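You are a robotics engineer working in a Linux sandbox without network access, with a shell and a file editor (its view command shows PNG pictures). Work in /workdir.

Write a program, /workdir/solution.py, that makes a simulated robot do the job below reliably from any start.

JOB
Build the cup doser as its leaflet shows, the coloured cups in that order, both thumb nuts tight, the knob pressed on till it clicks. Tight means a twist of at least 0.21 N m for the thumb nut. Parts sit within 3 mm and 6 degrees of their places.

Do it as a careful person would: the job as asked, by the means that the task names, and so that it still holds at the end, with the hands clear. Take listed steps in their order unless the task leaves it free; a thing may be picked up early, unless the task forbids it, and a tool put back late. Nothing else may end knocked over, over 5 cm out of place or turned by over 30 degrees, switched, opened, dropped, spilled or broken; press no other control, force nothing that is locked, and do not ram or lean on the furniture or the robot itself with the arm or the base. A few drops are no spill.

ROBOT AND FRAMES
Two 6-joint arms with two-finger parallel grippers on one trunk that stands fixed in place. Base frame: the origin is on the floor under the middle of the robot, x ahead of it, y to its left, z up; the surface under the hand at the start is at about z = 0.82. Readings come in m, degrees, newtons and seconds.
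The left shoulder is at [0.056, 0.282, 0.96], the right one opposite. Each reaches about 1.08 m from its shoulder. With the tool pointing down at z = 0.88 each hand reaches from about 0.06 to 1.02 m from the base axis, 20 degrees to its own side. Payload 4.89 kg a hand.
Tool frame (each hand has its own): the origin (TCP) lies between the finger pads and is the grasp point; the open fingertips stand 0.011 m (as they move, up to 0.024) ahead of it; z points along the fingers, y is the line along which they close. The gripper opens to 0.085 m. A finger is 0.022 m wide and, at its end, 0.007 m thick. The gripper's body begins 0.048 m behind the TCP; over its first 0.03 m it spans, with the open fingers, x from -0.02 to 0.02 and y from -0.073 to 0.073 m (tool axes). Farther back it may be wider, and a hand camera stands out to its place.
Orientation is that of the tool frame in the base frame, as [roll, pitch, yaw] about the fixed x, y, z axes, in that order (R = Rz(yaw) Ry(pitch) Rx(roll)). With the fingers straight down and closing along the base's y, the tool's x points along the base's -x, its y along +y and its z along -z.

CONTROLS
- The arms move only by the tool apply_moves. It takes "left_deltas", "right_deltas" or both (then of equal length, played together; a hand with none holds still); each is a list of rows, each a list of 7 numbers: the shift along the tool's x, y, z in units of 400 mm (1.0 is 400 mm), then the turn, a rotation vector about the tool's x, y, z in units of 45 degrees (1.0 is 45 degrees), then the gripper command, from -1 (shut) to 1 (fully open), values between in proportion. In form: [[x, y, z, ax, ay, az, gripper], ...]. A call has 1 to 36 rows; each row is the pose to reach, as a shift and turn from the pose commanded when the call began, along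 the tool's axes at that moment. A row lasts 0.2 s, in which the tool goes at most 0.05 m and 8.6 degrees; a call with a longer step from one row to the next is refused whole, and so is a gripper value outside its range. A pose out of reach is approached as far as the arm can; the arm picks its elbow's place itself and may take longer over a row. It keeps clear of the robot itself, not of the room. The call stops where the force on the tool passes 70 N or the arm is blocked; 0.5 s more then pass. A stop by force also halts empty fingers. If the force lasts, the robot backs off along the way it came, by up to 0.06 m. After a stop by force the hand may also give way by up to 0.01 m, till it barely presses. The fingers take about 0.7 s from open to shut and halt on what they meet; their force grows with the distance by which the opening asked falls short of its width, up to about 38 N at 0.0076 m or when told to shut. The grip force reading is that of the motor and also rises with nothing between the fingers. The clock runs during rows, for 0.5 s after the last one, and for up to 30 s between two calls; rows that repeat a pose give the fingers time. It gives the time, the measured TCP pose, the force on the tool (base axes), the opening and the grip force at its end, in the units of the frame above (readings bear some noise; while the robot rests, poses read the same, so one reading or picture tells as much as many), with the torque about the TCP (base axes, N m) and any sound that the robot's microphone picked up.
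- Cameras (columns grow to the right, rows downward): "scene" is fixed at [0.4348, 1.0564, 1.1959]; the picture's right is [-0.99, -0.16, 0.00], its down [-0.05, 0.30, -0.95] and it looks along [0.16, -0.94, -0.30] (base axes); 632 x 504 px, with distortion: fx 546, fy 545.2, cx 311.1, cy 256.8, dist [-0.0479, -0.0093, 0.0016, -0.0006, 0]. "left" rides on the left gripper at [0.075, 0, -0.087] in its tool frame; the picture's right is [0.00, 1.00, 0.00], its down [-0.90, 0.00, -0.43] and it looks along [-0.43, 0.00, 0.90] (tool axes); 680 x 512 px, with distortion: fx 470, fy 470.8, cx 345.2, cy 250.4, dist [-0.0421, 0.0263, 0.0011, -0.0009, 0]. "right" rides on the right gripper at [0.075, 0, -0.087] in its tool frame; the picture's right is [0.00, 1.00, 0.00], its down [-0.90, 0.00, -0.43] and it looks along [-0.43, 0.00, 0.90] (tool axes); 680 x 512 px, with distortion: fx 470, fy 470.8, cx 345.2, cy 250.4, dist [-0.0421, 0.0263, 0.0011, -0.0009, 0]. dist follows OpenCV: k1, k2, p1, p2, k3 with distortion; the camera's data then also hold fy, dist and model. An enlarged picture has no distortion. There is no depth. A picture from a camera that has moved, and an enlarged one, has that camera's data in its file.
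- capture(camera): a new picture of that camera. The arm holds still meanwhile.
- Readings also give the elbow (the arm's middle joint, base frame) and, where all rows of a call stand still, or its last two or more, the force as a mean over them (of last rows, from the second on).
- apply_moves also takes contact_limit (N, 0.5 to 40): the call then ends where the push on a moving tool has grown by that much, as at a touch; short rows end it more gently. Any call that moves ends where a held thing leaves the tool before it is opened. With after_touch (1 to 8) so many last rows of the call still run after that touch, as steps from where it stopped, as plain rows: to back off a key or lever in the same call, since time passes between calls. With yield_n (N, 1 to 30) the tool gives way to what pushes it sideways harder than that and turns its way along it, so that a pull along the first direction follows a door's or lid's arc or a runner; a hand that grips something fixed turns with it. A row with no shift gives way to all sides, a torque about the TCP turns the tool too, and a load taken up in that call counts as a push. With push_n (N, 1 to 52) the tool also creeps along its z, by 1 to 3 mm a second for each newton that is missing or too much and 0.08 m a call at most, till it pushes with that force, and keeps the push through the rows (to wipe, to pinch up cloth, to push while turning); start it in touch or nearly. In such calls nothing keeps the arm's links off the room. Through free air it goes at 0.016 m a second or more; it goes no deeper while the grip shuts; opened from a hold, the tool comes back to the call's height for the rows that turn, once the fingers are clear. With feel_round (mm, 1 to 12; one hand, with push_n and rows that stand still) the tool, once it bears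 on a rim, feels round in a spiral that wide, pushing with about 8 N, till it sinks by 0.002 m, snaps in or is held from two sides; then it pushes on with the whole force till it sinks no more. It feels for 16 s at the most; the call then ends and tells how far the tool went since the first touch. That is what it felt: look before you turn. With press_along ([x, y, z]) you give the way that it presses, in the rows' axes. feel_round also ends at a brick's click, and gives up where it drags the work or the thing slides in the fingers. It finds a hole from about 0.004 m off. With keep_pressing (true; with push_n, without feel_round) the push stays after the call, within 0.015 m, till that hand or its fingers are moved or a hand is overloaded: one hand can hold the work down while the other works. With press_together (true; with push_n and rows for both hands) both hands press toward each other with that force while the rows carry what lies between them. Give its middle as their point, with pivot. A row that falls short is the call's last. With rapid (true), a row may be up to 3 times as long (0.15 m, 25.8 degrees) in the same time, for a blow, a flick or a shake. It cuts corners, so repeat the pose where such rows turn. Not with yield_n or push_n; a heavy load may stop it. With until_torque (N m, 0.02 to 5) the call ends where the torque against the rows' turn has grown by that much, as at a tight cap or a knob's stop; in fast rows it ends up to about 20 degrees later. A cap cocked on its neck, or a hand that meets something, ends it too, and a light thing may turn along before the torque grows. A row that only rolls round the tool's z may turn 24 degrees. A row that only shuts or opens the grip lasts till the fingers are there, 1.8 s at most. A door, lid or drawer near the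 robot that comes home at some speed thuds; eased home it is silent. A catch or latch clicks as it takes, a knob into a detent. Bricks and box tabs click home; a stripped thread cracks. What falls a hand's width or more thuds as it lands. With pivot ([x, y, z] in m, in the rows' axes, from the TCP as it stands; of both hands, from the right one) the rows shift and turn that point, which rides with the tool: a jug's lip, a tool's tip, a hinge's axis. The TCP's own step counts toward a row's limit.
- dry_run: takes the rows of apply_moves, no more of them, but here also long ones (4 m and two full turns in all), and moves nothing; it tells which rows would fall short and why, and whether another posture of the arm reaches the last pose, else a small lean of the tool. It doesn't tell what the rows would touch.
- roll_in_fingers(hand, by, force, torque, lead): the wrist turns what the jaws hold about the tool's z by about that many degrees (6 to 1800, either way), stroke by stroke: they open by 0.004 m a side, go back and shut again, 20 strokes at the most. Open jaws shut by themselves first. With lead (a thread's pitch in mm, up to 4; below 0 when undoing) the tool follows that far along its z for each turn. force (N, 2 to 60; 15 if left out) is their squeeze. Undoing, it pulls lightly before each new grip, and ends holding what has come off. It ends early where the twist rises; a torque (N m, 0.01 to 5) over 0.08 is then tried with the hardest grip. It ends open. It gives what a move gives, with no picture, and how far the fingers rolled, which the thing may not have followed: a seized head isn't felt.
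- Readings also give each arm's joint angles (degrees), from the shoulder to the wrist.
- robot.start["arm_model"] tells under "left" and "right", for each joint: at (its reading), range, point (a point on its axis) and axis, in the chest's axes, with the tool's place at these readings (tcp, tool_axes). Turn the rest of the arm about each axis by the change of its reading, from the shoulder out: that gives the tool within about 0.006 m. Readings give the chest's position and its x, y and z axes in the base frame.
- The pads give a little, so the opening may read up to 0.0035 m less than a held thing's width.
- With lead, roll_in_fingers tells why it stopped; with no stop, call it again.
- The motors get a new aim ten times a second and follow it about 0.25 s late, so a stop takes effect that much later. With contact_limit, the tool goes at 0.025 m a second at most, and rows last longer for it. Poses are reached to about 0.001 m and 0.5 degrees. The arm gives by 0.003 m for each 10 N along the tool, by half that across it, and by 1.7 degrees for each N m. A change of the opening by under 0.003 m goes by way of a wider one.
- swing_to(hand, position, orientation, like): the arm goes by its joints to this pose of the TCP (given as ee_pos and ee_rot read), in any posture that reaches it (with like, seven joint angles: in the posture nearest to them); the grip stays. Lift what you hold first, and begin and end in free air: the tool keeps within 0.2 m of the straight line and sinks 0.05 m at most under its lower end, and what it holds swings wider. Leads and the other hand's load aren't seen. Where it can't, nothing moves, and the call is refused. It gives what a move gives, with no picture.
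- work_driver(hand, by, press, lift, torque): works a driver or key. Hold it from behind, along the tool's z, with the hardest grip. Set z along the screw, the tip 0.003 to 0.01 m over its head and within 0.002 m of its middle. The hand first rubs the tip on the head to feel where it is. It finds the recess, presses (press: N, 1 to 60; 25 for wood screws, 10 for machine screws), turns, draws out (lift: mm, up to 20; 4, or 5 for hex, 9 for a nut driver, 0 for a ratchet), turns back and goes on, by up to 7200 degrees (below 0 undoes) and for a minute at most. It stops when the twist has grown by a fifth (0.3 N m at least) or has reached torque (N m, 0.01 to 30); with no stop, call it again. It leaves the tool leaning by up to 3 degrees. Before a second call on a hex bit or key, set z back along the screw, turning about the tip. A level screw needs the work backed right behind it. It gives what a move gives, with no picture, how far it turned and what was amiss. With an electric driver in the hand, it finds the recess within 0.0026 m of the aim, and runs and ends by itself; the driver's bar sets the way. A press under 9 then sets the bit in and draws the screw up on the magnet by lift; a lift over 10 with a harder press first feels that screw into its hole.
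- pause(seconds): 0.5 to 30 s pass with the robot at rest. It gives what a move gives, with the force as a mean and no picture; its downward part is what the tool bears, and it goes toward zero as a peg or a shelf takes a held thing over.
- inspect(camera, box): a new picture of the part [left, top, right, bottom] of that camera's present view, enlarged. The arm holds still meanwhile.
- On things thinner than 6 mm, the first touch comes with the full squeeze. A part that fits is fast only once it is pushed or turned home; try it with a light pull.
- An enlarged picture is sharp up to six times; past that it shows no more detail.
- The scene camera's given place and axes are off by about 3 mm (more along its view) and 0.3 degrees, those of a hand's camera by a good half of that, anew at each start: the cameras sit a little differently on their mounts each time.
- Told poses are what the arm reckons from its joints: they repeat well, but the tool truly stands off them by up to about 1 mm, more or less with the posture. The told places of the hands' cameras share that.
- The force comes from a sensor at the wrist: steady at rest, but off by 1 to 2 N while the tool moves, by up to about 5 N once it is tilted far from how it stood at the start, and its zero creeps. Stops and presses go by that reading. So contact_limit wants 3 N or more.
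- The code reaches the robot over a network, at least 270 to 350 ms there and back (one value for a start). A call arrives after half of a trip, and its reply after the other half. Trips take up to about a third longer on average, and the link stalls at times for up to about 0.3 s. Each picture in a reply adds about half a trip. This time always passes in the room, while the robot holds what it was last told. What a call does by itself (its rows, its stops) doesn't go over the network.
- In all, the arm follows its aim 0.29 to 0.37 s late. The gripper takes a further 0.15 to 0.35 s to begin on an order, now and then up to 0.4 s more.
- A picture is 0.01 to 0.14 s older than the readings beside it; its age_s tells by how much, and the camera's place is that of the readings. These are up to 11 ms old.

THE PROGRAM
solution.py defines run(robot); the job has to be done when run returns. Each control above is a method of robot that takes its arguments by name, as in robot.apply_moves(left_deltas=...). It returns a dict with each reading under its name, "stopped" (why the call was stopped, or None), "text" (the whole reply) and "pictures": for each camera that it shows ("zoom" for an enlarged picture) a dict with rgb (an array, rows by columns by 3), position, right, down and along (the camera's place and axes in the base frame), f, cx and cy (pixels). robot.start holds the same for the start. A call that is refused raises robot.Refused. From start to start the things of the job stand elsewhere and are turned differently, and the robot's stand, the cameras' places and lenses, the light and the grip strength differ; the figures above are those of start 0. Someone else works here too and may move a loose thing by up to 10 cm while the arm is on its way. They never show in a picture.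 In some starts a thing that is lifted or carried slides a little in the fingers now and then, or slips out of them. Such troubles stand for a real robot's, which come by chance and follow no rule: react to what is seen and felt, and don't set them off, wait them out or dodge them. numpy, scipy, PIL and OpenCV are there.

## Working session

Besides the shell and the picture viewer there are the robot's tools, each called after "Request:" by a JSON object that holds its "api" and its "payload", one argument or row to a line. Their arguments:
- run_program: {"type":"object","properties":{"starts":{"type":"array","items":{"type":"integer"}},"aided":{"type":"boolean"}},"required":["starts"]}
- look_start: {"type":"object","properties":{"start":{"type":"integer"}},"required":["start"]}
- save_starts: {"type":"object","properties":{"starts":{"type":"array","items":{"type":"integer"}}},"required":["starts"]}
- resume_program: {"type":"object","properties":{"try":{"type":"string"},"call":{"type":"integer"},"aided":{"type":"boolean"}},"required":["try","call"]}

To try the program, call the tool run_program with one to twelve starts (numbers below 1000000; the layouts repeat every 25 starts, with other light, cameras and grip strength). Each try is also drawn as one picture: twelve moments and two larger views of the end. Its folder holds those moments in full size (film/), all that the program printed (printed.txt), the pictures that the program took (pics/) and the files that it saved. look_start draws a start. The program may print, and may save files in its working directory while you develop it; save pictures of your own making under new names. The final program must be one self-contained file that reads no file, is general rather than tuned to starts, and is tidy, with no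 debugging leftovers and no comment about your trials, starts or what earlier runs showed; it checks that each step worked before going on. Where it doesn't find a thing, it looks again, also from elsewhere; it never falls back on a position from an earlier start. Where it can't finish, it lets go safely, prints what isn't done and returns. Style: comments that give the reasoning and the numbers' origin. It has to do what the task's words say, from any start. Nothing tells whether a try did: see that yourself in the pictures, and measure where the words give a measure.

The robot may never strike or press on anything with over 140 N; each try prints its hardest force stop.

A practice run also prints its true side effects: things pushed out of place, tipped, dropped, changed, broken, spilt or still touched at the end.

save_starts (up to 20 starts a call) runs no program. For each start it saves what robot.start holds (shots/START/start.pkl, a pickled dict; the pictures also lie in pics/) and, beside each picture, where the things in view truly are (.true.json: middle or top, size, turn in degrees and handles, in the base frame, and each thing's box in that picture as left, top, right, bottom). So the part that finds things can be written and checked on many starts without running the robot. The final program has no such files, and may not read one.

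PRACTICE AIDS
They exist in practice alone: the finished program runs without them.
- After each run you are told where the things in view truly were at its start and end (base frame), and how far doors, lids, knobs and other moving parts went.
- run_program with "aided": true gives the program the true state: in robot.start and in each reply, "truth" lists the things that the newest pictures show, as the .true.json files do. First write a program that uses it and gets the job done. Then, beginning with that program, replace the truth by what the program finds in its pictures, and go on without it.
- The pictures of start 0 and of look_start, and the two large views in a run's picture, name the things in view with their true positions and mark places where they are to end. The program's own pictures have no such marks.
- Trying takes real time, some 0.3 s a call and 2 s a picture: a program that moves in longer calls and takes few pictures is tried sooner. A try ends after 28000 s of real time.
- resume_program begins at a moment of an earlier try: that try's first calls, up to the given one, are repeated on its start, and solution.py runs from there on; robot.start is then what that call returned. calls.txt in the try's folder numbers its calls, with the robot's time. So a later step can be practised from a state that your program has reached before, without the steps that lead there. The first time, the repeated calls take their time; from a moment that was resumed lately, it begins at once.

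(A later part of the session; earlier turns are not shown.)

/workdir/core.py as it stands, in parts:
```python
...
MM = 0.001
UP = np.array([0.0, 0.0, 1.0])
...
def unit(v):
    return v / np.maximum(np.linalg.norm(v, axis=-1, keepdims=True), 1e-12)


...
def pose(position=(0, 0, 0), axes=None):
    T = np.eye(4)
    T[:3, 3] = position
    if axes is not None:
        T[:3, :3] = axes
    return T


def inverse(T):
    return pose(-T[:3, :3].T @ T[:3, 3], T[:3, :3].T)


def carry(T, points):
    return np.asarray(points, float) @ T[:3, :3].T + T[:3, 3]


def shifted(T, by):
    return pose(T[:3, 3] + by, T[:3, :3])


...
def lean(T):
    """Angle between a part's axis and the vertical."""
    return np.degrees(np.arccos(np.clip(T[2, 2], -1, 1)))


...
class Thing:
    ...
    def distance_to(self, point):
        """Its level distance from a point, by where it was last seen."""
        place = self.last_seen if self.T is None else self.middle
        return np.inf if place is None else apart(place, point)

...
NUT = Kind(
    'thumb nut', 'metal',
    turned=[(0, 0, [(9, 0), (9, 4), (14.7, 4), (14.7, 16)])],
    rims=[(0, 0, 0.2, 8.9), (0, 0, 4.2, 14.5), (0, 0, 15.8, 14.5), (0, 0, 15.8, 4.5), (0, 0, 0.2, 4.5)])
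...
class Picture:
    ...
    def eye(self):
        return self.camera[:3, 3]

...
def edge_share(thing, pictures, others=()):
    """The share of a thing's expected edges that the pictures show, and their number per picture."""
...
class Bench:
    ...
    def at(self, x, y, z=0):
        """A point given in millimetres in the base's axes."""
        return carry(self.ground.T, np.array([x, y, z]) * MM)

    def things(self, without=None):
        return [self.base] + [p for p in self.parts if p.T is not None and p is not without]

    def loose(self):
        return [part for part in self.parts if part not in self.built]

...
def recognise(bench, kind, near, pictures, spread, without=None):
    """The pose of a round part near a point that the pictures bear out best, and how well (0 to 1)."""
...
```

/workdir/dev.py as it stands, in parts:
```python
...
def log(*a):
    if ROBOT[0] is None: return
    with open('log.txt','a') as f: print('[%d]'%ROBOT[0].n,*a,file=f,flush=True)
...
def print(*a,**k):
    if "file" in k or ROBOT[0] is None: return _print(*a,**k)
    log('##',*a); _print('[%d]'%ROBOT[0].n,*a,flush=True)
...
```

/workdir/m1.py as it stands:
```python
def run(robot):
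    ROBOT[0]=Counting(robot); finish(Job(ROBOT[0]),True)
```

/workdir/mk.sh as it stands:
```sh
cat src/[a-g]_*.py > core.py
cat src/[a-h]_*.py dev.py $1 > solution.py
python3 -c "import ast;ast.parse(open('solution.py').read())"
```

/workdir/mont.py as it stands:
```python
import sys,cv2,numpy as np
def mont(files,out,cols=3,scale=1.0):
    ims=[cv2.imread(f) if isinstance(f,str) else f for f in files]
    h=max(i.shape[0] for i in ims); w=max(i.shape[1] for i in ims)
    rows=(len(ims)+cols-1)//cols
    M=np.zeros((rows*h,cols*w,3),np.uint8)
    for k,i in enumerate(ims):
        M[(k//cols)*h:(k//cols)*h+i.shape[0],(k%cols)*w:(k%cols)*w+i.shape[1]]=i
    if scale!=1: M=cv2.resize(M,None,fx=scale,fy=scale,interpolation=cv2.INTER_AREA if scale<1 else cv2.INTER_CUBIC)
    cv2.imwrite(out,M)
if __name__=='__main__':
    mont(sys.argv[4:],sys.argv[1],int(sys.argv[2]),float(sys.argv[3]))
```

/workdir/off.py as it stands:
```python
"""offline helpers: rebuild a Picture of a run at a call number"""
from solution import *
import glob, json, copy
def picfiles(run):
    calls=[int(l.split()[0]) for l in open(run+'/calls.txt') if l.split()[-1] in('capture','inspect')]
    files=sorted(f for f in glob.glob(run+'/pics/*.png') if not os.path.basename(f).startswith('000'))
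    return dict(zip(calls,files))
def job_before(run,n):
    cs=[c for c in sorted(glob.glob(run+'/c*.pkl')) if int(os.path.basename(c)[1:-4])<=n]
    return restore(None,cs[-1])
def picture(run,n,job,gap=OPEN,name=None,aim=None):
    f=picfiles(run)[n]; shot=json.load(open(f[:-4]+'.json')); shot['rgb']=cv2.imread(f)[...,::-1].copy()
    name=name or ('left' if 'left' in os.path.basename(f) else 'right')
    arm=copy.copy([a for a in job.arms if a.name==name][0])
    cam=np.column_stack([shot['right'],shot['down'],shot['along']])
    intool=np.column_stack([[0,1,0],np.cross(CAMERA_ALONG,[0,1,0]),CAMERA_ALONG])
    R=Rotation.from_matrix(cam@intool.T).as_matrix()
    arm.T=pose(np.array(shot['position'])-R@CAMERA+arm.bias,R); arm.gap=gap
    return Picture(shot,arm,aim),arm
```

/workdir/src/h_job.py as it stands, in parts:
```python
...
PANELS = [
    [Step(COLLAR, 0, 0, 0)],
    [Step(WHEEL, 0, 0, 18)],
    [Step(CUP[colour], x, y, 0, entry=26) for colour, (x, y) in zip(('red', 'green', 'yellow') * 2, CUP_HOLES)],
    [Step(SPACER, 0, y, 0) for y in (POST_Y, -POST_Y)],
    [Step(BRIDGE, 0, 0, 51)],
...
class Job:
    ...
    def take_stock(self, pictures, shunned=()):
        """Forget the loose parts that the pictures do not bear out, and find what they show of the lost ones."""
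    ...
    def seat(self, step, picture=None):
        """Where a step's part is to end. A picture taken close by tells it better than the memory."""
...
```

```bash
cd /workdir && ls runs | tail -30; for s in 125 139; do echo "=== $s"; n=$(grep -n "DROP" runs/028_start$s/log.txt | tail -1 | cut -d: -f1); tail -n +$n runs/028_start$s/log.txt | grep -v "stock .* 0\.[01]" | cut -c1-170 | head -70; done
```

```text
021_start90
022_start90
023_start84
024_start93
025_start79
026_start79
027_start101
027_start103
027_start104
027_start108
027_start109
027_start110
027_start115
027_start118
027_start121
027_start122
027_start123
027_start124
028_start125
028_start127
028_start130
028_start131
028_start136
028_start137
028_start138
028_start139
028_start140
028_start141
028_start142
028_start144
=== 125
[352] DROP thumb nut 11 [-17.   4. 159.]
[353] TRUTH {'name': 'thumb nut', 'centre': [0.679, -0.101, 0.838], 'yaw': 13.0, 'tilt': 0, 'foot_top_z': [0.83, 0.846]}
[353] TRUTH {'name': 'thumb nut', 'centre': [0.164, 0.003, 0.054], 'yaw': 24.0, 'tilt': 180, 'foot_top_z': [0.046, 0.062]}
[353] ## Trying again: the thumb nut slipped out of the fingers
[363] close thumb nut score 0.51 lean 110 [0.5451 0.1024 0.8585]
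[363] shift thumb nut left tilt 100 cost 5.7 [  0. -10.  -0.] [-0. 10.  0.] to [0.645 0.438 0.847] lean 90
[365] hover share 0.25 [-1.3 -0.3 -0. ]
[365] ## Trying again: the thumb nut has moved
[370] close thumb nut score 0.56 lean 64 [0.5436 0.1065 0.8618]
[370] shift thumb nut left tilt 40 cost 8.7 [-172.  -23.  -10.] [ 0. 40.  0.] to [0.637 0.374 0.832] lean 0
[372] hover share 0.17 [-1.7  0.9  0. ]
[372] ## Trying again: the thumb nut has moved
[377] close thumb nut score 0.51 lean 109 [0.5426 0.1052 0.8614]
[377] shift thumb nut left tilt 80 cost 5.2 [ -0. -29.   0.] [ -0. -10.   0.] to [0.645 0.438 0.847] lean 90
[379] hover share 0.18 [1.4 0.1 0. ]
[379] ## Trying again: the thumb nut has moved
[384] close thumb nut score 0.53 lean 112 [0.5433 0.1059 0.8609]
[384] shift thumb nut left tilt 120 cost 5.8 [-0.  8.  0.] [-0. 30.  0.] to [0.645 0.374 0.847] lean 90
[386] hover share 0.44 [-1.1 -0.4  0. ]
[389] grip gap 0.0 of 29.4 miss [-0.3  0.6  0.3] [-2.   0.3 -0.9] 21.0
[389] ## Trying again: the fingers did not close on the thumb nut as they should
[394] close thumb nut score 0.53 lean 64 [0.5437 0.1067 0.8617]
[394] shift thumb nut left tilt 40 cost 9.4 [-172.  -23.  -10.] [ 0. 40.  0.] to [0.637 0.374 0.832] lean 0
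[397] hover share 0.18 [-0.8  0.7  0. ]
[397] ## Trying again: the thumb nut has moved
[402] close thumb nut score 0.53 lean 64 [0.5443 0.1061 0.8602]
[402] shift thumb nut left tilt 40 cost 10.9 [-172.  -24.  -10.] [ 0. 40.  0.] to [0.637 0.374 0.832] lean 0
[405] hover share 0.15 [ 1.8  0.8 -0. ]
[405] ## Trying again: the thumb nut has moved
[410] close thumb nut score 0.54 lean 65 [0.5447 0.1057 0.859 ]
[410] shift thumb nut left tilt 60 cost 11.9 [-170.   -3.  -18.] [-10.  60.   0.] to [0.637 0.374 0.832] lean 0
[413] hover share 0.09 [ 0.3  0.6 -0. ]
[413] ## Trying again: the thumb nut has moved
[418] close thumb nut score 0.55 lean 65 [0.545  0.1059 0.8585]
[418] shift thumb nut left tilt 60 cost 14.3 [-170.   -3.  -18.] [-10.  60.   0.] to [0.637 0.374 0.832] lean 0
[421] hover share 0.09 [-0.1  0.2  0. ]
[421] ## Trying again: the thumb nut has moved
[426] close thumb nut score 0.54 lean 65 [0.5452 0.1064 0.8579]
[426] shift thumb nut left tilt -70 cost 6.3 [ 0. -5. -0.] [150.  20.   0.] to [0.644 0.37  0.847] lean 90
[428] hover share 0.27 [-0.  -0.6  0. ]
[428] ## Trying again: the thumb nut has moved
[433] close thumb nut score 0.54 lean 65 [0.5452 0.1063 0.8577]
[433] shift thumb nut left tilt -70 cost 7.0 [-0. -5. -0.] [150.  20.   0.] to [0.644 0.37  0.847] lean 90
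[435] hover share 0.39 [-1.3 -0.4 -0. ]
[438] grip gap 0.0 of 29.4 miss [-0.2  0.2  0.1] [-1.9  0.6 -0.9] 30.0
[438] ## Trying again: the fingers did not close on the thumb nut as they should
[443] close thumb nut score 0.57 lean 65 [0.5452 0.1066 0.8578]
[443] shift thumb nut left tilt -90 cost 7.0 [ -0. -25.   0.] [-150.   -0.    0.] to [0.644 0.378 0.847] lean 90
[445] hover share 0.28 [ 2.1 -0.6  0. ]
[445] ## Trying again: the thumb nut has moved
[445] ## Stopped: the thumb nut could not be put in ['thumb nut', 'thumb nut', 'knob', 'feed throat']
[445] ===== stopped t=1238 cpu=334
[447] end t=1245 cpu=334 rss=398
=== 139
[425] DROP thumb nut 9 [-15. -49. 160.]
[426] TRUTH {'name': 'thumb nut', 'centre': [0.684, -0.264, 0.828], 'yaw': 98.0, 'tilt': 0, 'foot_top_z': [0.82, 0.836]}
[426] TRUTH {'name': 'thumb nut', 'centre': [0.653, 0.141, 0.913], 'yaw': -47.0, 'tilt': 0, 'foot_top_z': [0.905, 0.921]}
[426] ## Trying again: the thumb nut slipped out of the fingers
[436] close thumb nut score 0.50 lean 112 [0.594  0.104  0.8608]
[436] shift thumb nut left tilt 110 cost 5.5 [-0. -2.  0.] [-0. 20.  0.] to [0.696 0.376 0.847] lean 90
[438] hover share 0.52 [-1.2 -0.1 -0. ]
[441] grip gap 0.0 of 29.4 miss [ 0.1  0.1 -0.4] [-0.3  0.1  0.5] 30.3
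[441] ## Trying again: the fingers did not close on the thumb nut as they should
[446] close thumb nut score 0.51 lean 112 [0.5941 0.1043 0.8601]
[446] shift thumb nut left tilt 80 cost 5.6 [ -0. -32.   0.] [ -0. -10.   0.] to [0.696 0.44  0.847] lean 90
[448] hover share 0.20 [0.3 1.4 0. ]
[448] ## Trying again: the thumb nut has moved
[453] close thumb nut score 0.52 lean 112 [0.5942 0.1066 0.8603]
[453] shift thumb nut left tilt 110 cost 6.2 [-0. -2.  0.] [-0. 20.  0.] to [0.696 0.376 0.847] lean 90
[455] hover share 0.49 [-1.3 -0.2 -0. ]
[458] grip gap 0.0 of 29.4 miss [-0.5 -0.8  0.4] [-0.6  0.6  0.3] 30.2
[458] ## Trying again: the fingers did not close on the thumb nut as they should
[463] close thumb nut score 0.50 lean 112 [0.5941 0.1071 0.8601]
[463] shift thumb nut left tilt 80 cost 6.3 [ -0. -32.   0.] [ -0. -10.   0.] to [0.696 0.44  0.847] lean 90
[465] hover share 0.20 [ 0.4 -0.6  0. ]
[465] ## Trying again: the thumb nut has moved
[470] close thumb nut score 0.51 lean 112 [0.5943 0.1072 0.8597]
[470] shift thumb nut left tilt 110 cost 7.0 [-0. -2. -0.] [-0. 20.  0.] to [0.696 0.376 0.847] lean 90
[472] hover share 0.54 [-1.  -0.3 -0. ]
[475] grip gap 0.0 of 29.4 miss [0.6 0.3 0.1] [0.1 0.3 0.2] 28.6
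[475] ## Trying again: the fingers did not close on the thumb nut as they should
[480] close thumb nut score 0.50 lean 112 [0.5944 0.1071 0.8598]
[480] shift thumb nut left tilt 80 cost 7.1 [ -0. -32.  -0.] [ -0. -10.   0.] to [0.696 0.44  0.847] lean 90
[482] hover share 0.19 [ 0.5 -1.   0. ]
[482] ## Trying again: the thumb nut has moved
[487] close thumb nut score 0.50 lean 112 [0.5937 0.1054 0.8612]
[487] shift thumb nut left tilt 130 cost 7.0 [-0. 18.  0.] [-0. 40.  0.] to [0.696 0.376 0.847] lean 90
[489] hover share 0.27 [ 0.2  0.6 -0. ]
[489] ## Trying again: the thumb nut has moved
[494] close thumb nut score 0.51 lean 112 [0.5939 0.105  0.8611]
[494] shift thumb nut left tilt 100 cost 7.6 [ -0. -12.  -0.] [-0. 10.  0.] to [0.696 0.44  0.847] lean 90
[496] hover share 0.27 [-1.7  0.7 -0. ]
[496] ## Trying again: the thumb nut has moved
[501] close thumb nut score 0.50 lean 110 [0.5933 0.1061 0.8608]
[501] shift thumb nut left tilt 80 cost 7.6 [ -1. -30.   0.] [ -0. -10.   0.] to [0.696 0.44  0.847] lean 90
[503] hover share 0.19 [1.2 0.1 0. ]
[503] ## Trying again: the thumb nut has moved
[508] close thumb nut score 0.52 lean 112 [0.5941 0.1069 0.86  ]
[508] shift thumb nut left tilt 130 cost 8.3 [-0. 18.  0.] [-0. 40.  0.] to [0.696 0.376 0.847] lean 90
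[510] hover share 0.37 [ 0.6  0.2 -0. ]
[513] grip gap 0.0 of 29.4 miss [0.1 0.2 0.2] [-0.5  0.7  0.5] 28.5
[513] ## Trying again: the fingers did not close on the thumb nut as they should
[518] close thumb nut score 0.52 lean 112 [0.5943 0.107  0.86  ]
[518] shift thumb nut left tilt -60 cost 8.4 [172.  52. -15.] [150.  30.   0.] to [0.695 0.372 0.847] lean 90
[519] ## Trying again: no free way for the left hand
[519] ## Stopped: the thumb nut could not be put in ['thumb nut', 'thumb nut', 'knob', 'feed throat']
[519] ===== stopped t=1403 cpu=485
[520] end t=1407 cpu=485 rss=399
```

```bash
cd /workdir && python3 mont.py /tmp/a.jpg 3 0.7 runs/028_start125/o363a.jpg runs/028_start125/o363b.jpg runs/028_start125/o365.jpg runs/028_start139/o436a.jpg runs/028_start139/o436b.jpg runs/028_start139/o438.jpg; grep -n "stock thumb" runs/028_start139/log.txt | tail -24; grep tuned runs/028_start139/log.txt runs/028_start125/log.txt
```

```text
36:[40] stock thumb nut 0.80 [0.639 0.016 0.84 ] 0
37:[40] stock thumb nut 0.71 [ 0.683 -0.265  0.831] 1
38:[40] stock thumb nut 0.70 [ 0.683 -0.265  0.831] 1
39:[40] stock thumb nut 0.44 [ 0.687 -0.266  0.832] 21
40:[40] stock thumb nut 0.42 [0.584 0.147 0.84 ] 62
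41:[40] stock thumb nut 0.35 [0.603 0.096 0.864] 107
42:[40] stock thumb nut 0.32 [0.829 0.055 0.846] 106
43:[40] stock thumb nut 0.29 [0.577 0.022 0.838] 113
44:[40] stock thumb nut 0.24 [ 0.581 -0.083  0.839] 101
45:[40] stock thumb nut 0.12 [ 0.596 -0.296  0.836] 92
46:[40] stock thumb nut 0.12 [ 0.627 -0.256  0.835] 38
47:[40] stock thumb nut 0.12 [0.646 0.016 0.837] 170
245:[432] stock thumb nut 0.50 [0.593 0.098 0.863] 88
246:[432] stock thumb nut 0.45 [0.593 0.088 0.863] 87
247:[432] stock thumb nut 0.44 [0.601 0.117 0.862] 90
248:[432] stock thumb nut 0.31 [0.825 0.059 0.847] 119
249:[432] stock thumb nut 0.26 [0.584 0.056 0.848] 95
250:[432] stock thumb nut 0.24 [0.905 0.038 0.837] 89
251:[432] stock thumb nut 0.19 [0.886 0.035 0.837] 85
252:[432] stock thumb nut 0.16 [0.601 0.105 0.872] 95
253:[432] stock thumb nut 0.15 [0.795 0.126 0.847] 93
254:[432] stock thumb nut 0.10 [0.801 0.116 0.846] 94
255:[432] stock thumb nut 0.07 [0.8   0.262 0.848] 108
runs/028_start139/log.txt:[11] tuned 0.69 [0.6696 0.1896 0.848 ]
runs/028_start139/log.txt:[28] tuned 0.72 [0.6707 0.1898 0.8462]
runs/028_start125/log.txt:[11] tuned 0.69 [0.6192 0.1884 0.8483]
runs/028_start125/log.txt:[30] tuned 0.69 [0.6208 0.1895 0.846 ]
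```

View /tmp/a.jpg

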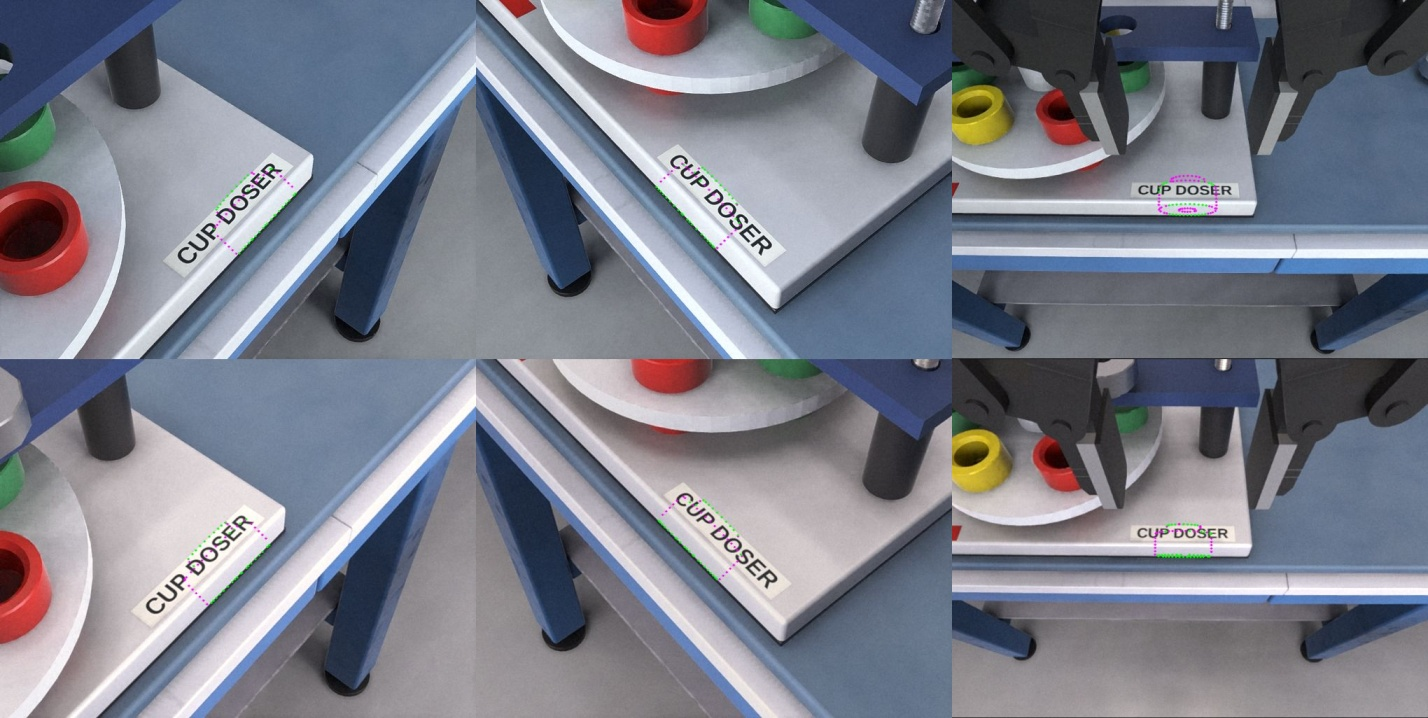

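```bash
cd /workdir && for s in 130 140 131 144 141; do echo "=== $s $(grep -m1 tuned runs/028_start$s/log.txt)"; n=$(grep -n "DROP" runs/028_start$s/log.txt | tail -1 | cut -d: -f1); tail -n +$n runs/028_start$s/log.txt | grep -v "stock .* 0\.[012][0-9] " | cut -c1-150 | head -24; done
```

```text
=== 130 [11] tuned 0.70 [0.6685 0.0881 0.8472]
[527] DROP feed throat 13 [ 18. -73. 161.]
[528] TRUTH {'name': 'feed throat', 'centre': [0.757, -0.006, 0.861], 'yaw': 133.0, 'tilt': 97, 'foot_top_z': [0.828, 0.893]}
[528] ## Trying again: the feed throat slipped out of the fingers
[593] stock feed throat 0.35 [ 0.569 -0.306  0.865] 112
[597] close feed throat score 0.06 lean 160 [ 0.5793 -0.2974  0.8657]
[623] stock feed throat 0.33 [ 0.569 -0.318  0.866] 113
[623] stock feed throat 0.30 [ 0.567 -0.061  0.867] 107
[675] stock feed throat 0.36 [ 0.549 -0.078  0.854] 31
[675] stock feed throat 0.30 [ 0.57  -0.306  0.866] 111
[679] close feed throat score 0.24 lean 67 [ 0.542  -0.0652  0.8423]
[705] stock feed throat 0.33 [ 0.569 -0.317  0.865] 113
[705] ## Stopped: the feed throat is not to be found ['feed throat']
[705] ===== stopped t=2126 cpu=1256
[706] end t=2161 cpu=1256 rss=400
=== 140 [11] tuned 0.67 [0.67   0.089  0.8479]
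[490] DROP feed throat 9 [  15. -140.  210.]
[491] TRUTH {'name': 'feed throat', 'centre': [0.687, -0.055, 0.857], 'yaw': 178.0, 'tilt': 88, 'foot_top_z': [0.819, 0.895]}
[491] ## Trying again: the feed throat slipped out of the fingers
[497] stock feed throat 0.39 [ 0.904 -0.026  0.863] 135
[501] close feed throat score 0.22 lean 70 [ 0.9171 -0.0152  0.843 ]
[505] stock feed throat 0.38 [ 0.725 -0.034  0.9  ] 107
[509] close feed throat score 0.00 lean 54 [ 0.736  -0.0448  0.9012]
[535] stock feed throat 0.31 [ 0.572 -0.298  0.868] 112
[539] close feed throat score 0.15 lean 104 [ 0.5727 -0.306   0.8533]
[591] stock feed throat 0.30 [ 0.569 -0.225  0.866] 106
[617] stock feed throat 0.34 [0.802 0.724 0.843] 71
[617] ## Stopped: the feed throat is not to be found ['feed throat']
[617] ===== stopped t=1800 cpu=783
[618] end t=1835 cpu=783 rss=396
=== 131 [11] tuned 0.74 [0.7195 0.0905 0.847 ]
[500] DROP feed throat 15 [ -3. -61. 209.]
[501] TRUTH {'name': 'feed throat', 'centre': [0.72, 0.051, 0.93], 'yaw': 20.0, 'tilt': 30, 'foot_top_z': [0.885, 0.976]}
[501] ## Trying again: the feed throat slipped out of the fingers
[505] close feed throat score 0.38 lean 30 [0.7179 0.0527 0.935 ]
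[511] stock feed throat 0.30 [0.897 0.055 0.857] 31
[537] stock feed throat 0.30 [ 0.583 -0.034  0.853] 2
[541] close feed throat score 0.31 lean 66 [ 0.5775 -0.026   0.8419]
[547] stock feed throat 0.34 [0.663 0.001 0.878] 104
[547] stock feed throat 0.33 [ 0.664 -0.004  0.874] 104
[547] stock feed throat 0.33 [0.649 0.062 0.893] 103
[547] stock feed throat 0.31 [ 0.651 -0.019  0.873] 106
[551] close feed throat score 0.31 lean 101 [0.6632 0.0006 0.8779]
[575] stock feed throat 0.33 [0.85  0.724 0.842] 70
[580] close feed throat score 0.16 lean 65 [0.8405 0.7263 0.8409]
[631] stock feed throat 0.34 [ 0.599 -0.087  0.853] 1
[631] stock feed throat 0.31 [ 0.903 -0.038  0.855] 103
[635] close feed throat score 0.19 lean 70 [ 0.5898 -0.0757  0.8389]
[659] stock feed throat 0.39 [ 0.901 -0.089  0.862] 104
[659] ## Stopped: the feed throat is not to be found ['feed throat']
[659] ===== stopped t=2007 cpu=968
[660] end t=2042 cpu=968 rss=400
=== 144 [11] tuned 0.72 [0.669  0.1394 0.8477]
[593] DROP feed throat 18 [ -5. -65. 212.]
[594] TRUTH {'name': 'feed throat', 'centre': [0.67, 0.101, 0.93], 'yaw': -5.0, 'tilt': 29, 'foot_top_z': [0.888, 0.973]}
[594] ## Trying again: the feed throat slipped out of the fingers
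[598] close feed throat score 0.31 lean 38 [0.6687 0.1006 0.9349]
[608] close feed throat score 0.24 lean 44 [0.8437 0.0613 0.8611]
[638] stock feed throat 0.32 [ 0.584 -0.074  0.863] 33
[638] stock feed throat 0.30 [ 0.567 -0.064  0.865] 107
[642] close feed throat score 0.13 lean 105 [ 0.5923 -0.0654  0.8582]
[668] stock feed throat 0.33 [ 0.573 -0.024  0.855] 14
[668] stock feed throat 0.31 [ 0.558 -0.193  0.853] 178
[668] stock feed throat 0.31 [0.799 0.775 0.843] 71
[672] close feed throat score 0.16 lean 104 [ 0.5709 -0.0174  0.8551]
[698] stock feed throat 0.33 [0.818 0.743 0.844] 68
[698] stock feed throat 0.33 [ 0.569 -0.057  0.854] 1
[703] close feed throat score 0.11 lean 66 [0.8192 0.7433 0.8413]
[754] stock feed throat 0.32 [ 0.564 -0.139  0.859] 107
[754] stock feed throat 0.31 [ 0.573 -0.025  0.855] 14
[754] stock feed throat 0.30 [ 0.576 -0.194  0.855] 17
[754] ## Stopped: the feed throat is not to be found ['feed throat']
[754] ===== stopped t=2239 cpu=1024
[755] end t=2274 cpu=1024 rss=399
=== 141 [11] tuned 0.71 [0.57   0.1398 0.8477]
[135] DROP green cup 14 [  2.  48. 148.]
[136] TRUTH {'name': 'green dose cup', 'centre': [0.725, -0.087, 0.85], 'yaw': -146.0, 'tilt': 0, 'foot_top_z': [0.83, 0.87]}
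[136] TRUTH {'name': 'green dose cup', 'centre': [0.538, 0.171, 0.884], 'yaw': 139.0, 'tilt': 107, 'foot_top_z': [0.858, 0.91]}
[136] ## Trying again: the green cup slipped out of the fingers
[141] wheel [ 0.02 -0.18 18.52] askew -0.30 share 0.79
[145] close green cup score 0.00 lean 46 [0.5571 0.1773 0.9418]
[177] stock green cup 0.41 [0.541 0.171 0.891] 104
[182] close green cup score 0.36 lean 91 [0.5337 0.1707 0.8894]
[214] stock green cup 0.44 [0.539 0.169 0.889] 89
[266] stock green cup 0.41 [0.541 0.171 0.89 ] 106
[292] stock green cup 0.31 [0.54  0.171 0.889] 107
[318] ## Stopped: the green cup is not to be found ['green cup', 'yellow cup', 'red cup', 'green cup', 'yellow cup', 'spacer', 'spacer', 'bridge', 'th
[318] ===== stopped t=868 cpu=387
[319] end t=902 cpu=387 rss=399
```

```bash
cd /workdir && python3 mont.py /tmp/a.jpg 3 0.7 runs/028_start131/o505a.jpg runs/028_start131/o505b.jpg runs/028_start144/o598a.jpg runs/028_start144/o598b.jpg runs/028_start141/o182a.jpg runs/028_start141/o182b.jpg; cat mont.py; python3 - <<'E'
import sys; sys.path.insert(0,'/workdir')
from off import *
for s in (130,140):
    pf=picfiles('runs/028_start%d'%s); print([(n,os.path.basename(f)) for n,f in pf.items() if n>(526 if s==130 else 489)][:14])
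E
```

```text
import sys,cv2,numpy as np
def mont(files,out,cols=3,scale=1.0):
    ims=[cv2.imread(f) if isinstance(f,str) else f for f in files]
    h=max(i.shape[0] for i in ims); w=max(i.shape[1] for i in ims)
    rows=(len(ims)+cols-1)//cols
    M=np.zeros((rows*h,cols*w,3),np.uint8)
    for k,i in enumerate(ims):
        M[(k//cols)*h:(k//cols)*h+i.shape[0],(k%cols)*w:(k%cols)*w+i.shape[1]]=i
    if scale!=1: M=cv2.resize(M,None,fx=scale,fy=scale,interpolation=cv2.INTER_AREA if scale<1 else cv2.INTER_CUBIC)
    cv2.imwrite(out,M)
if __name__=='__main__':
    mont(sys.argv[4:],sys.argv[1],int(sys.argv[2]),float(sys.argv[3]))
[(528, '583_scene.png'), (530, '585_right.png'), (532, '587_right.png'), (534, '589_right.png'), (537, '592_left.png'), (539, '594_left.png'), (541, '596_left.png'), (543, '598_left.png'), (545, '600_left.png'), (547, '602_left.png'), (550, '605_right.png'), (552, '607_right.png'), (554, '609_right.png'), (556, '612_right.png')]
[(491, '541_scene.png'), (493, '543_right.png'), (495, '545_right.png'), (497, '547_right.png'), (499, '549_zoom.png'), (501, '551_zoom.png'), (503, '553_right.png'), (505, '555_right.png'), (507, '558_zoom.png'), (509, '560_zoom.png'), (512, '563_left.png'), (514, '565_left.png'), (516, '567_left.png'), (518, '569_left.png')]
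```

View /tmp/a.jpg

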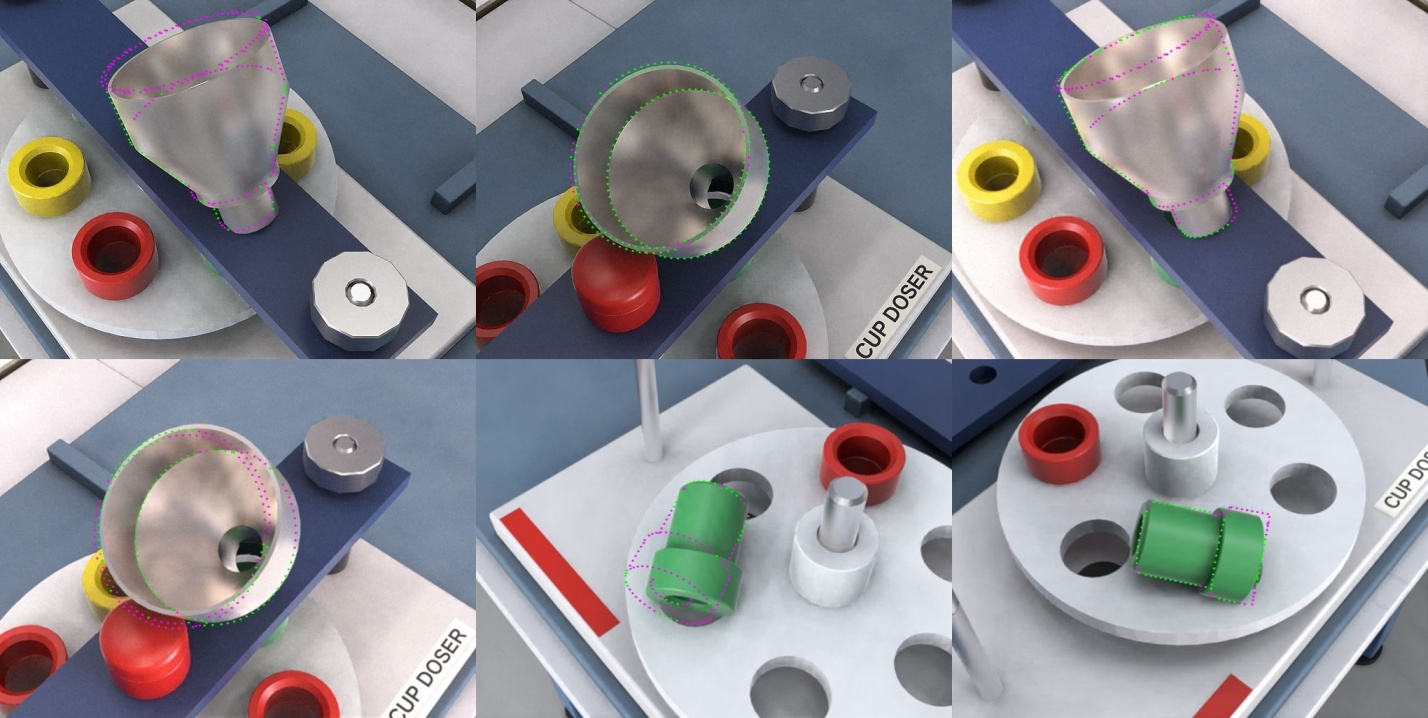

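```bash
cd /workdir && python3 - <<'E'
from mont import *
fs=['runs/028_start130/pics/%d_right.png'%n for n in (585,587,589)]+['runs/028_start140/pics/%d_right.png'%n for n in (543,545,547)]
mont([cv2.imread(f)[::-1,::-1] for f in fs],'/tmp/a.jpg',3,0.7)
E
grep -n "stock feed" runs/028_start130/log.txt | sed -n 12,24p; grep -n "stock feed" runs/028_start140/log.txt | sed -n 12,24p
```

```text
295:[534] stock feed throat 0.27 [ 0.785 -0.002  0.854] 68
296:[534] stock feed throat 0.27 [ 0.784 -0.002  0.853] 68
297:[534] stock feed throat 0.23 [ 0.833 -0.002  0.86 ] 45
298:[534] stock feed throat 0.22 [ 0.928 -0.036  0.854] 176
299:[534] stock feed throat 0.22 [ 0.754 -0.013  0.865] 105
300:[534] stock feed throat 0.19 [ 0.894 -0.03   0.857] 29
301:[534] stock feed throat 0.16 [ 0.758 -0.034  0.867] 102
302:[534] stock feed throat 0.13 [0.764 0.14  0.891] 104
303:[534] stock feed throat 0.05 [0.776 0.039 0.865] 105
304:[534] stock feed throat 0.01 [0.752 0.009 0.911] 66
305:[534] stock feed throat 0.00 [0.637 0.039 0.99 ] 159
306:[560] stock feed throat 0.29 [ 0.567 -0.084  0.867] 107
307:[560] stock feed throat 0.28 [ 0.563 -0.26   0.858] 107
269:[497] stock feed throat 0.39 [ 0.904 -0.026  0.863] 135
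270:[497] stock feed throat 0.22 [ 0.675 -0.072  0.856] 68
271:[497] stock feed throat 0.20 [ 0.7   -0.08   0.853] 70
272:[497] stock feed throat 0.17 [ 0.69  -0.074  0.865] 178
273:[497] stock feed throat 0.16 [ 0.719 -0.063  0.864] 105
274:[497] stock feed throat 0.08 [0.772 0.021 0.866] 104
275:[497] stock feed throat 0.08 [0.772 0.014 0.866] 104
276:[497] stock feed throat 0.06 [ 0.779 -0.016  0.858] 65
277:[497] stock feed throat 0.00 [0.636 0.014 0.973] 131
278:[497] stock feed throat 0.00 [ 0.684 -0.02   0.983] 14
279:[497] stock feed throat 0.00 [ 0.753 -0.296  0.853] 69
281:[505] stock feed throat 0.38 [ 0.725 -0.034  0.9  ] 107
282:[505] stock feed throat 0.23 [ 0.722 -0.036  0.866] 62
```

View /tmp/a.jpg

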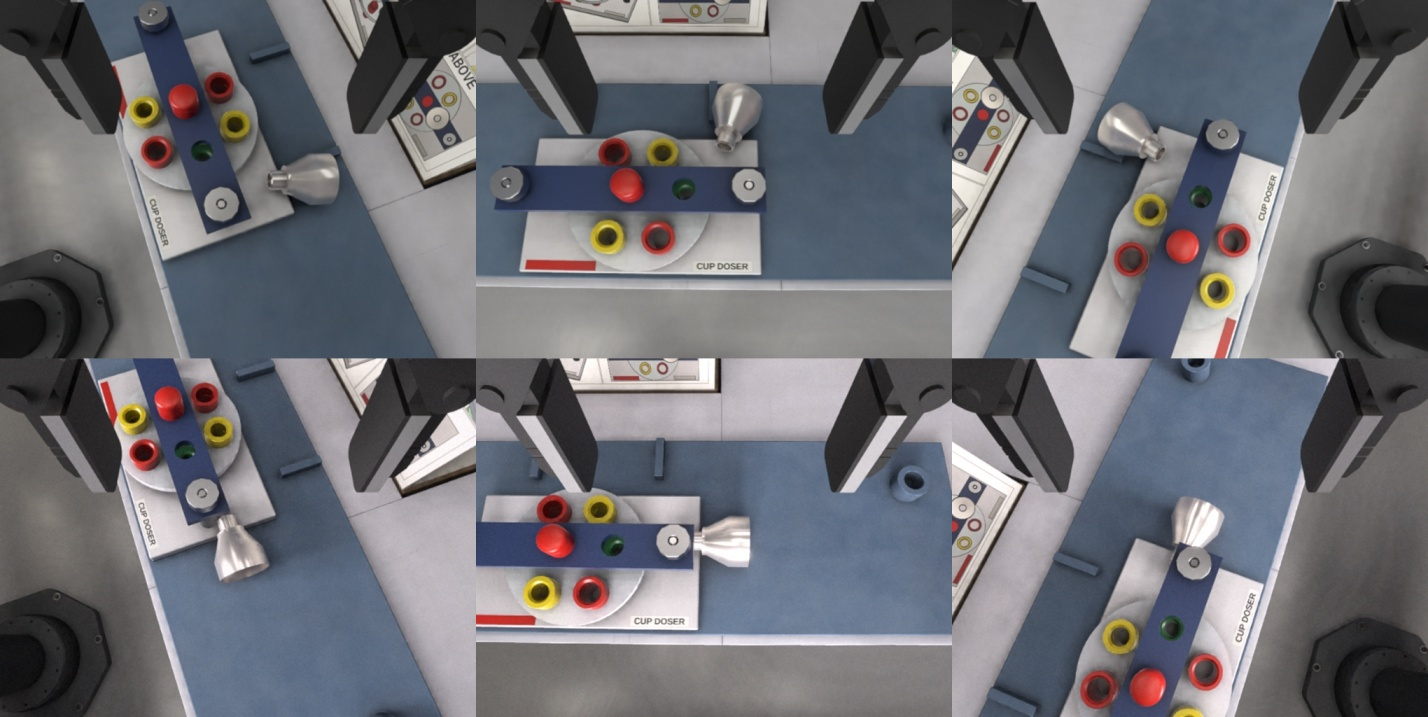

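```bash
cd /workdir && cat > eps.py <<'E'
"""drop episodes of the aided runs"""
from off import *
import re, ast
def episodes():
    out=[]
    for f in sorted(glob.glob('runs/0*/log.txt')):
        run=os.path.dirname(f); L=open(f).read().splitlines()
        if not glob.glob(run+'/c*.pkl'): continue
        for i,l in enumerate(L):
            m=re.match(r'\[(\d+)\] DROP (.*?) (\d+) \[(.*)\]',l)
            if not m: continue
            n=int(m[1]); name=m[2]; drop=np.array(m[4].split(),float)
            tr=[]; j=i+1
            while j<len(L) and ' TRUTH ' in L[j]: tr.append(ast.literal_eval(L[j].split(' TRUTH ')[1])); j+=1
            end=next((int(re.match(r'\[(\d+)',x)[1]) for x in L[j:] if re.match(r'\[\d+\] (plan|shift|=====|twists|roll|pressed)',x)),9999)
            closes=[(int(re.match(r'\[(\d+)',x)[1]),x) for x in L[j:] if ' close ' in x and int(re.match(r'\[(\d+)',x)[1])<=end]
            out.append(dict(run=run,n=n,name=name,drop=drop,truths=tr,end=end,closes=closes))
    return out
def setup(e):
    job=job_before(e['run'],e['n']); b=job.bench
    kind=[p.shape for p in b.parts if p.shape.name==e['name']][0]; step=job.todo[0]
    part=min((p for p in b.loose() if p.shape is kind),key=lambda p:p.distance_to(job.seat(step)[:3,3]))
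    panel=[p for p in PANELS if step in p][0]
    b.perches=[(kind,shifted(job.seat(o),s*o.proud*UP)) for o in panel if o in job.todo for s in ((0,.5,1) if kind is NUT else [0])]
    part.T=None; part.last_seen=b.at(*e['drop'])
    tr=[t for t in e['truths'] if all(np.linalg.norm(p.middle-t['centre'])>0.015 for p in b.parts if p.shape is kind and p.T is not None)]
    return job,part,(tr[0] if tr else None)
def shots(e,job):
    pf=picfiles(e['run']); res=[]
    for n,f in pf.items():
        if e['n']<n<=e['end'] and 'scene' not in f:
            res.append((n,'zoom' in f,f))
    return res
def which_arm(run,n):
    for l in open(run+'/calls.txt'):
        if int(l.split()[0])==n: return l
def load(e,job,n,zoom,f):
    if not zoom: return picture(e['run'],n,job)[0]
    shot=json.load(open(f[:-4]+'.json'))
    name=shot.get('camera') or shot.get('of')
    return picture(e['run'],n,job,name=name,aim=np.array(shot['position'])+0.24*np.array(shot['along']))[0]
if __name__=='__main__':
    E=episodes(); print(len(E))
    for k,e in enumerate(E):
        job,part,t=setup(e); s=shots(e,job)
        print(k,e['run'][5:],e['n'],e['name'],t and (carry(inverse(job.bench.base.T),t['centre'])/MM).round().astype(int).tolist(),t and t['tilt'],''.join('z' if z else 'c' for _,z,_ in s)[:16],[re.search(r'score (\S+)',c)[1] for _,c in e['closes']][:3])
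E
python3 eps.py; cat runs/028_start131/pics/$(ls runs/028_start131/pics | grep zoom.json | tail -1) | cut -c1-600; tail -3 runs/028_start131/calls.txt
```

```text
84
0 019_start71 56 collar [68, 94, 8] 180 zzccczz ['0.00', '0.92']
1 019_start71 116 wheel [76, 225, -2] 0 ccccc ['0.93']
2 019_start71 278 spacer [-20, 171, 8] 0 ccczz ['0.72']
3 019_start71 411 thumb nut [-6, -302, -9] 180 ccczz ['0.74']
4 019_start71 521 knob [18, 80, 69] 0 zzcccccccccccccc ['0.00', '0.78']
5 019_start71 589 feed throat [114, -302, 4] 68 ccczz ['0.76']
6 019_start72 56 collar [42, 238, 0] 0 ccczz ['0.93']
7 019_start72 114 red cup [42, 23, 19] 0 cczz ['0.94']
8 019_start72 283 spacer [121, 238, 8] 0 ccczz ['0.84']
9 019_start72 321 spacer [-12, 168, -7] 90 ccczz ['0.56']
10 019_start72 378 bridge [127, -1, -1] 0 ccccc ['0.86']
11 019_start72 418 thumb nut [2, -347, -9] 180 ccczz ['0.79']
12 019_start72 610 feed throat [74, -262, 15] 0 ccczz ['0.86']
13 019_start74 251 spacer [28, 121, 24] 0 ccczz ['0.82']
14 019_start74 309 bridge [106, -1, -1] 180 ccccc ['0.86']
15 019_start76 50 collar [128, 91, 11] 0 ccczz ['0.92']
16 019_start76 89 wheel [70, 211, -3] 0 ccccc ['0.90']
17 019_start76 254 spacer [-33, 166, 7] 0 ccczz ['0.75']
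18 019_start76 293 spacer [-54, 310, 7] 0 ccczz ['0.84']
19 019_start76 331 bridge [111, -1, -2] 0 ccccc ['0.85']
20 019_start76 476 knob [-39, 329, -7] 0 ccczz ['0.91']
21 019_start78 97 red cup [53, -204, -4] 83 ccczz ['0.87']
22 019_start78 372 thumb nut [17, -216, -10] 0 ccczz ['0.84']
23 019_start79 126 green cup [26, 4, 57] 22 cccccccccccccccc []
24 019_start83 117 green cup [96, -60, 11] 121 ccczz ['0.59']
25 019_start83 373 thumb nut [173, -168, -19] 0 ccczz ['0.85']
26 019_start83 555 feed throat [-35, -214, 15] 0 ccczz ['0.84']
27 019_start84 54 collar [-10, 327, -8] 0 ccczz ['0.88']
28 019_start84 109 wheel [41, 126, 16] 15 ccccc ['0.88']
29 019_start84 291 spacer [110, 340, -7] 90 ccczz ['0.74']
30 019_start84 347 bridge [103, 4, -1] 180 ccccc ['0.79']
31 019_start85 94 wheel [75, 224, -2] 0 ccccc ['0.93']
32 019_start85 213 green cup [191, -170, -13] 83 ccczz ['0.81']
33 019_start85 336 bridge [1, 0, 54] 0 cc ['0.84']
34 019_start90 56 collar [-34, 297, -9] 0 ccczz ['0.80']
35 019_start90 111 wheel [75, 225, -3] 0 ccccc ['0.92']
36 019_start90 150 red cup [118, -250, -4] 83 ccczz ['0.84']
37 019_start93 74 wheel [28, 40, 65] 54 cccccccccccccccc []
38 019_start98 74 wheel [54, 106, 45] 46 cccccccccccccccc []
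39 028_start125 74 wheel [63, 185, 6] 7 ccccc ['0.86']
40 028_start125 352 thumb nut [-455, -185, -794] 180 ccczz ['0.51']
41 028_start127 117 green cup [90, -63, 1] 70 ccczzzz ['0.84', '0.83']
42 028_start130 76 wheel [42, 122, 17] 2 ccccc ['0.89']
43 028_start130 193 green cup [-25, -386, 2] 0 ccczz ['0.86']
44 028_start130 295 spacer [119, 177, 8] 0 ccczz ['0.85']
45 028_start130 408 thumb nut [-4, -174, -9] 0 ccczz ['0.83']
46 028_start130 483 knob [115, -99, -6] 0 zzccczz ['0.03', '0.93']
47 028_start130 527 feed throat [88, -94, 14] 97 cccccccccccccccc ['0.06', '0.24']
48 028_start131 54 collar [83, 162, 0] 0 ccczz ['0.94']
49 028_start131 315 bridge [1, -2, 54] 0 cc ['0.83']
50 028_start131 333 thumb nut [156, -197, -9] 0 ccczz ['0.80']
51 028_start131 460 knob [104, 404, -6] 0 ccczz ['0.89']
52 028_start131 500 feed throat [1, -39, 83] 30 zzcccccccccccccc ['0.38', '0.31', '0.31']
53 028_start136 76 wheel [76, 226, -2] 0 ccccc ['0.90']
54 028_start136 272 spacer [-24, 343, 8] 0 ccczz ['0.85']
55 028_start136 380 spacer [14, 260, -7] 90 ccczz ['0.74']
56 028_start136 593 feed throat [-130, -404, -827] 68 ccczzccczzcccccc ['0.33', '0.28', '0.07']
57 028_start137 56 collar [-24, 98, 8] 0 ccczz ['0.92']
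58 028_start137 175 red cup [98, -157, -3] 83 ccczz ['0.85']
59 028_start137 294 spacer [81, 182, -7] 90 ccczz ['0.80']
60 028_start137 481 knob [1, 0, 71] 0 zz ['0.80']
61 028_start137 504 feed throat [66, -154, 9] 87 ccczz ['0.80']
62 028_start138 155 red cup [-68, -160, -4] 83 ccczz ['0.78']
63 028_start138 276 spacer [-4, 156, -8] 90 ccczz ['0.67']
64 028_start138 333 bridge [0, 0, 53] 0 cc ['0.78']
65 028_start138 456 knob [-7, 2, 75] 39 zz ['0.81']
66 028_start138 490 feed throat [64, -167, 3] 68 ccczz ['0.76']
67 028_start139 72 wheel [51, 63, 47] 37 ccccc ['0.72']
68 028_start139 191 red cup [-49, -347, -4] 83 ccczz ['0.84']
69 028_start139 248 green cup [61, -229, -4] 83 ccczz ['0.85']
70 028_start139 386 bridge [127, 1, -2] 0 ccccc ['0.81']
71 028_start139 425 thumb nut [-17, -49, 65] 0 ccczz ['0.50']
72 028_start140 262 bridge [0, 1, 53] 0 cc ['0.80']
73 028_start140 384 thumb nut [-15, -171, -10] 0 ccczz ['0.78']
74 028_start140 450 knob [110, 261, -7] 0 ccczz ['0.92']
75 028_start140 490 feed throat [18, -144, 9] 88 ccczzcczzccccccc ['0.22', '0.00', '0.15']
76 028_start141 56 collar [-18, 93, 7] 0 ccczz ['0.90']
77 028_start141 135 green cup [-32, 31, 36] 107 cczzcccccccccccc ['0.00', '0.36']
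78 028_start142 56 collar [175, 169, -13] 90 ccczz ['0.91']
79 028_start142 478 knob [91, -19, -4] 90 ccczz ['0.78']
80 028_start144 74 wheel [3, 29, 65] 54 ccccccc ['0.10', '0.67']
81 028_start144 425 thumb nut [-8, -146, -10] 0 ccczz ['0.84']
82 028_start144 555 knob [-2, -2, 76] 23 zz ['0.63']
83 028_start144 593 feed throat [1, -38, 82] 29 zzccczzccccccccc ['0.31', '0.24', '0.13']
{"position": [0.5096, -0.1942, 1.0464], "right": [-0.7667, 0.642, -0.0016], "down": [0.5198, 0.6224, 0.5852], "along": [0.3768, 0.4478, -0.8109], "f": 1010.5, "cx": 337.8, "cy": 262.0, "age_s": 0.121}
658 2007.0 s apply_moves
659 2007.3 s capture
660 2041.9 s apply_moves
```

```bash
cd /workdir && cat > te.py <<'E'
"""evaluate finding on the drop episodes: te.py tag part parts [ids]"""
from eps import *
import sys,time,solution
tag,part_no,parts=sys.argv[1],int(sys.argv[2]),int(sys.argv[3]); only=[int(a) for a in sys.argv[4:]]
ARMS=pickle.load(open('/tmp/arms%d.pkl'%part_no,'rb')) if os.path.exists('/tmp/arms%d.pkl'%part_no) else {}
for f in glob.glob('/tmp/arms*.pkl'): ARMS.update(pickle.load(open(f,'rb')))
def meet(fs):
    S=[json.load(open(f[:-4]+'.json')) for f in fs]; A=np.zeros((3,3)); b=np.zeros(3)
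    for s in S: d=unit(np.array(s['along'])); P=np.eye(3)-np.outer(d,d); A+=P; b+=P@s['position']
    return np.linalg.solve(A,b)
out=open('/tmp/te_%s_%d.txt'%(tag,part_no),'w')
for k,e in enumerate(episodes()):
    if k%parts!=part_no or (only and k not in only) or e['name'] in('wheel','bridge'): continue
    job,part,t=setup(e); b=job.bench; s=shots(e,job); kinds=''.join('z' if z else 'c' for _,z,_ in s); truth=np.array(t['centre'])+[0,0,.002]
    kind=part.shape; last=part.last_seen
    i=kinds.find('ccc')
    if i>=0:
        pics=[load(e,job,*x) for x in s[i:i+3]]; rec=[]
        solution.log=lambda *a: rec.append(a) if a[0]=='stock' else None
        keep=[p.T for p in b.parts]; t0=time.process_time(); job.take_stock(pics); dt=time.process_time()-t0
        err=np.inf if part.T is None else np.linalg.norm(part.middle-truth)/MM
        rec=[(float(a[2]),np.linalg.norm(a[3]-truth)/MM,a[4]) for a in rec if a[1]==kind.name and a[3] is not None]
        pos=max([r for r in rec if r[1]<9],default=(0,0,'-')); neg=max([r[0] for r in rec if r[1]>30],default=0)
        print(k,'S',kind.name.replace(' ','_'),'true %.2f false %.2f err %.1f lean %s/%s cpu %.0f'%(pos[0],neg,err,pos[2],t['tilt'],dt),file=out,flush=True)
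        for p,T in zip(b.parts,keep): p.T=T
        part.last_seen=last
    for m in list(re.finditer('zz',kinds))[:3]:
        pair=s[m.start():m.start()+2]; near=meet([x[2] for x in pair]); key=(e['run'],pair[0][0]); res=[]
        part.T=pose(near-kind.middle)
        for name in ([ARMS[key]] if key in ARMS else ['left','right']):
            pics=[picture(e['run'],x[0],job,name=name,aim=near)[0] for x in pair]; t0=time.process_time()
            th,sc=recognise(b,kind,near,pics,12*MM,part); dt=time.process_time()-t0
            ctx=sum(np.prod(edge_share(o,pics,b.things(part))) for o in b.things(part)) if key not in ARMS else 0
            res.append((ctx+100*sc,name,th,sc,dt))
        _,ARMS[key],th,sc,dt=max(res,key=lambda r:r[0])
        print(k,'C' if np.linalg.norm(near-truth)<0.02 else 'N',kind.name.replace(' ','_'),'score %.2f err %.1f (aim %.0f) lean %.0f/%s cpu %.0f'%(sc,np.linalg.norm(th.middle-truth)/MM,np.linalg.norm(near-truth)/MM,lean(th.T),t['tilt'],dt),file=out,flush=True)
    pickle.dump(ARMS,open('/tmp/arms%d.pkl'%part_no,'wb'))
E
sh mk.sh m1.py; (OMP_NUM_THREADS=1 timeout 570 python3 te.py old 0 2 & OMP_NUM_THREADS=1 timeout 570 python3 te.py old 1 2; wait) 2>&1 | tail; cat /tmp/te_old_*.txt | wc -l
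```

```text
72
```

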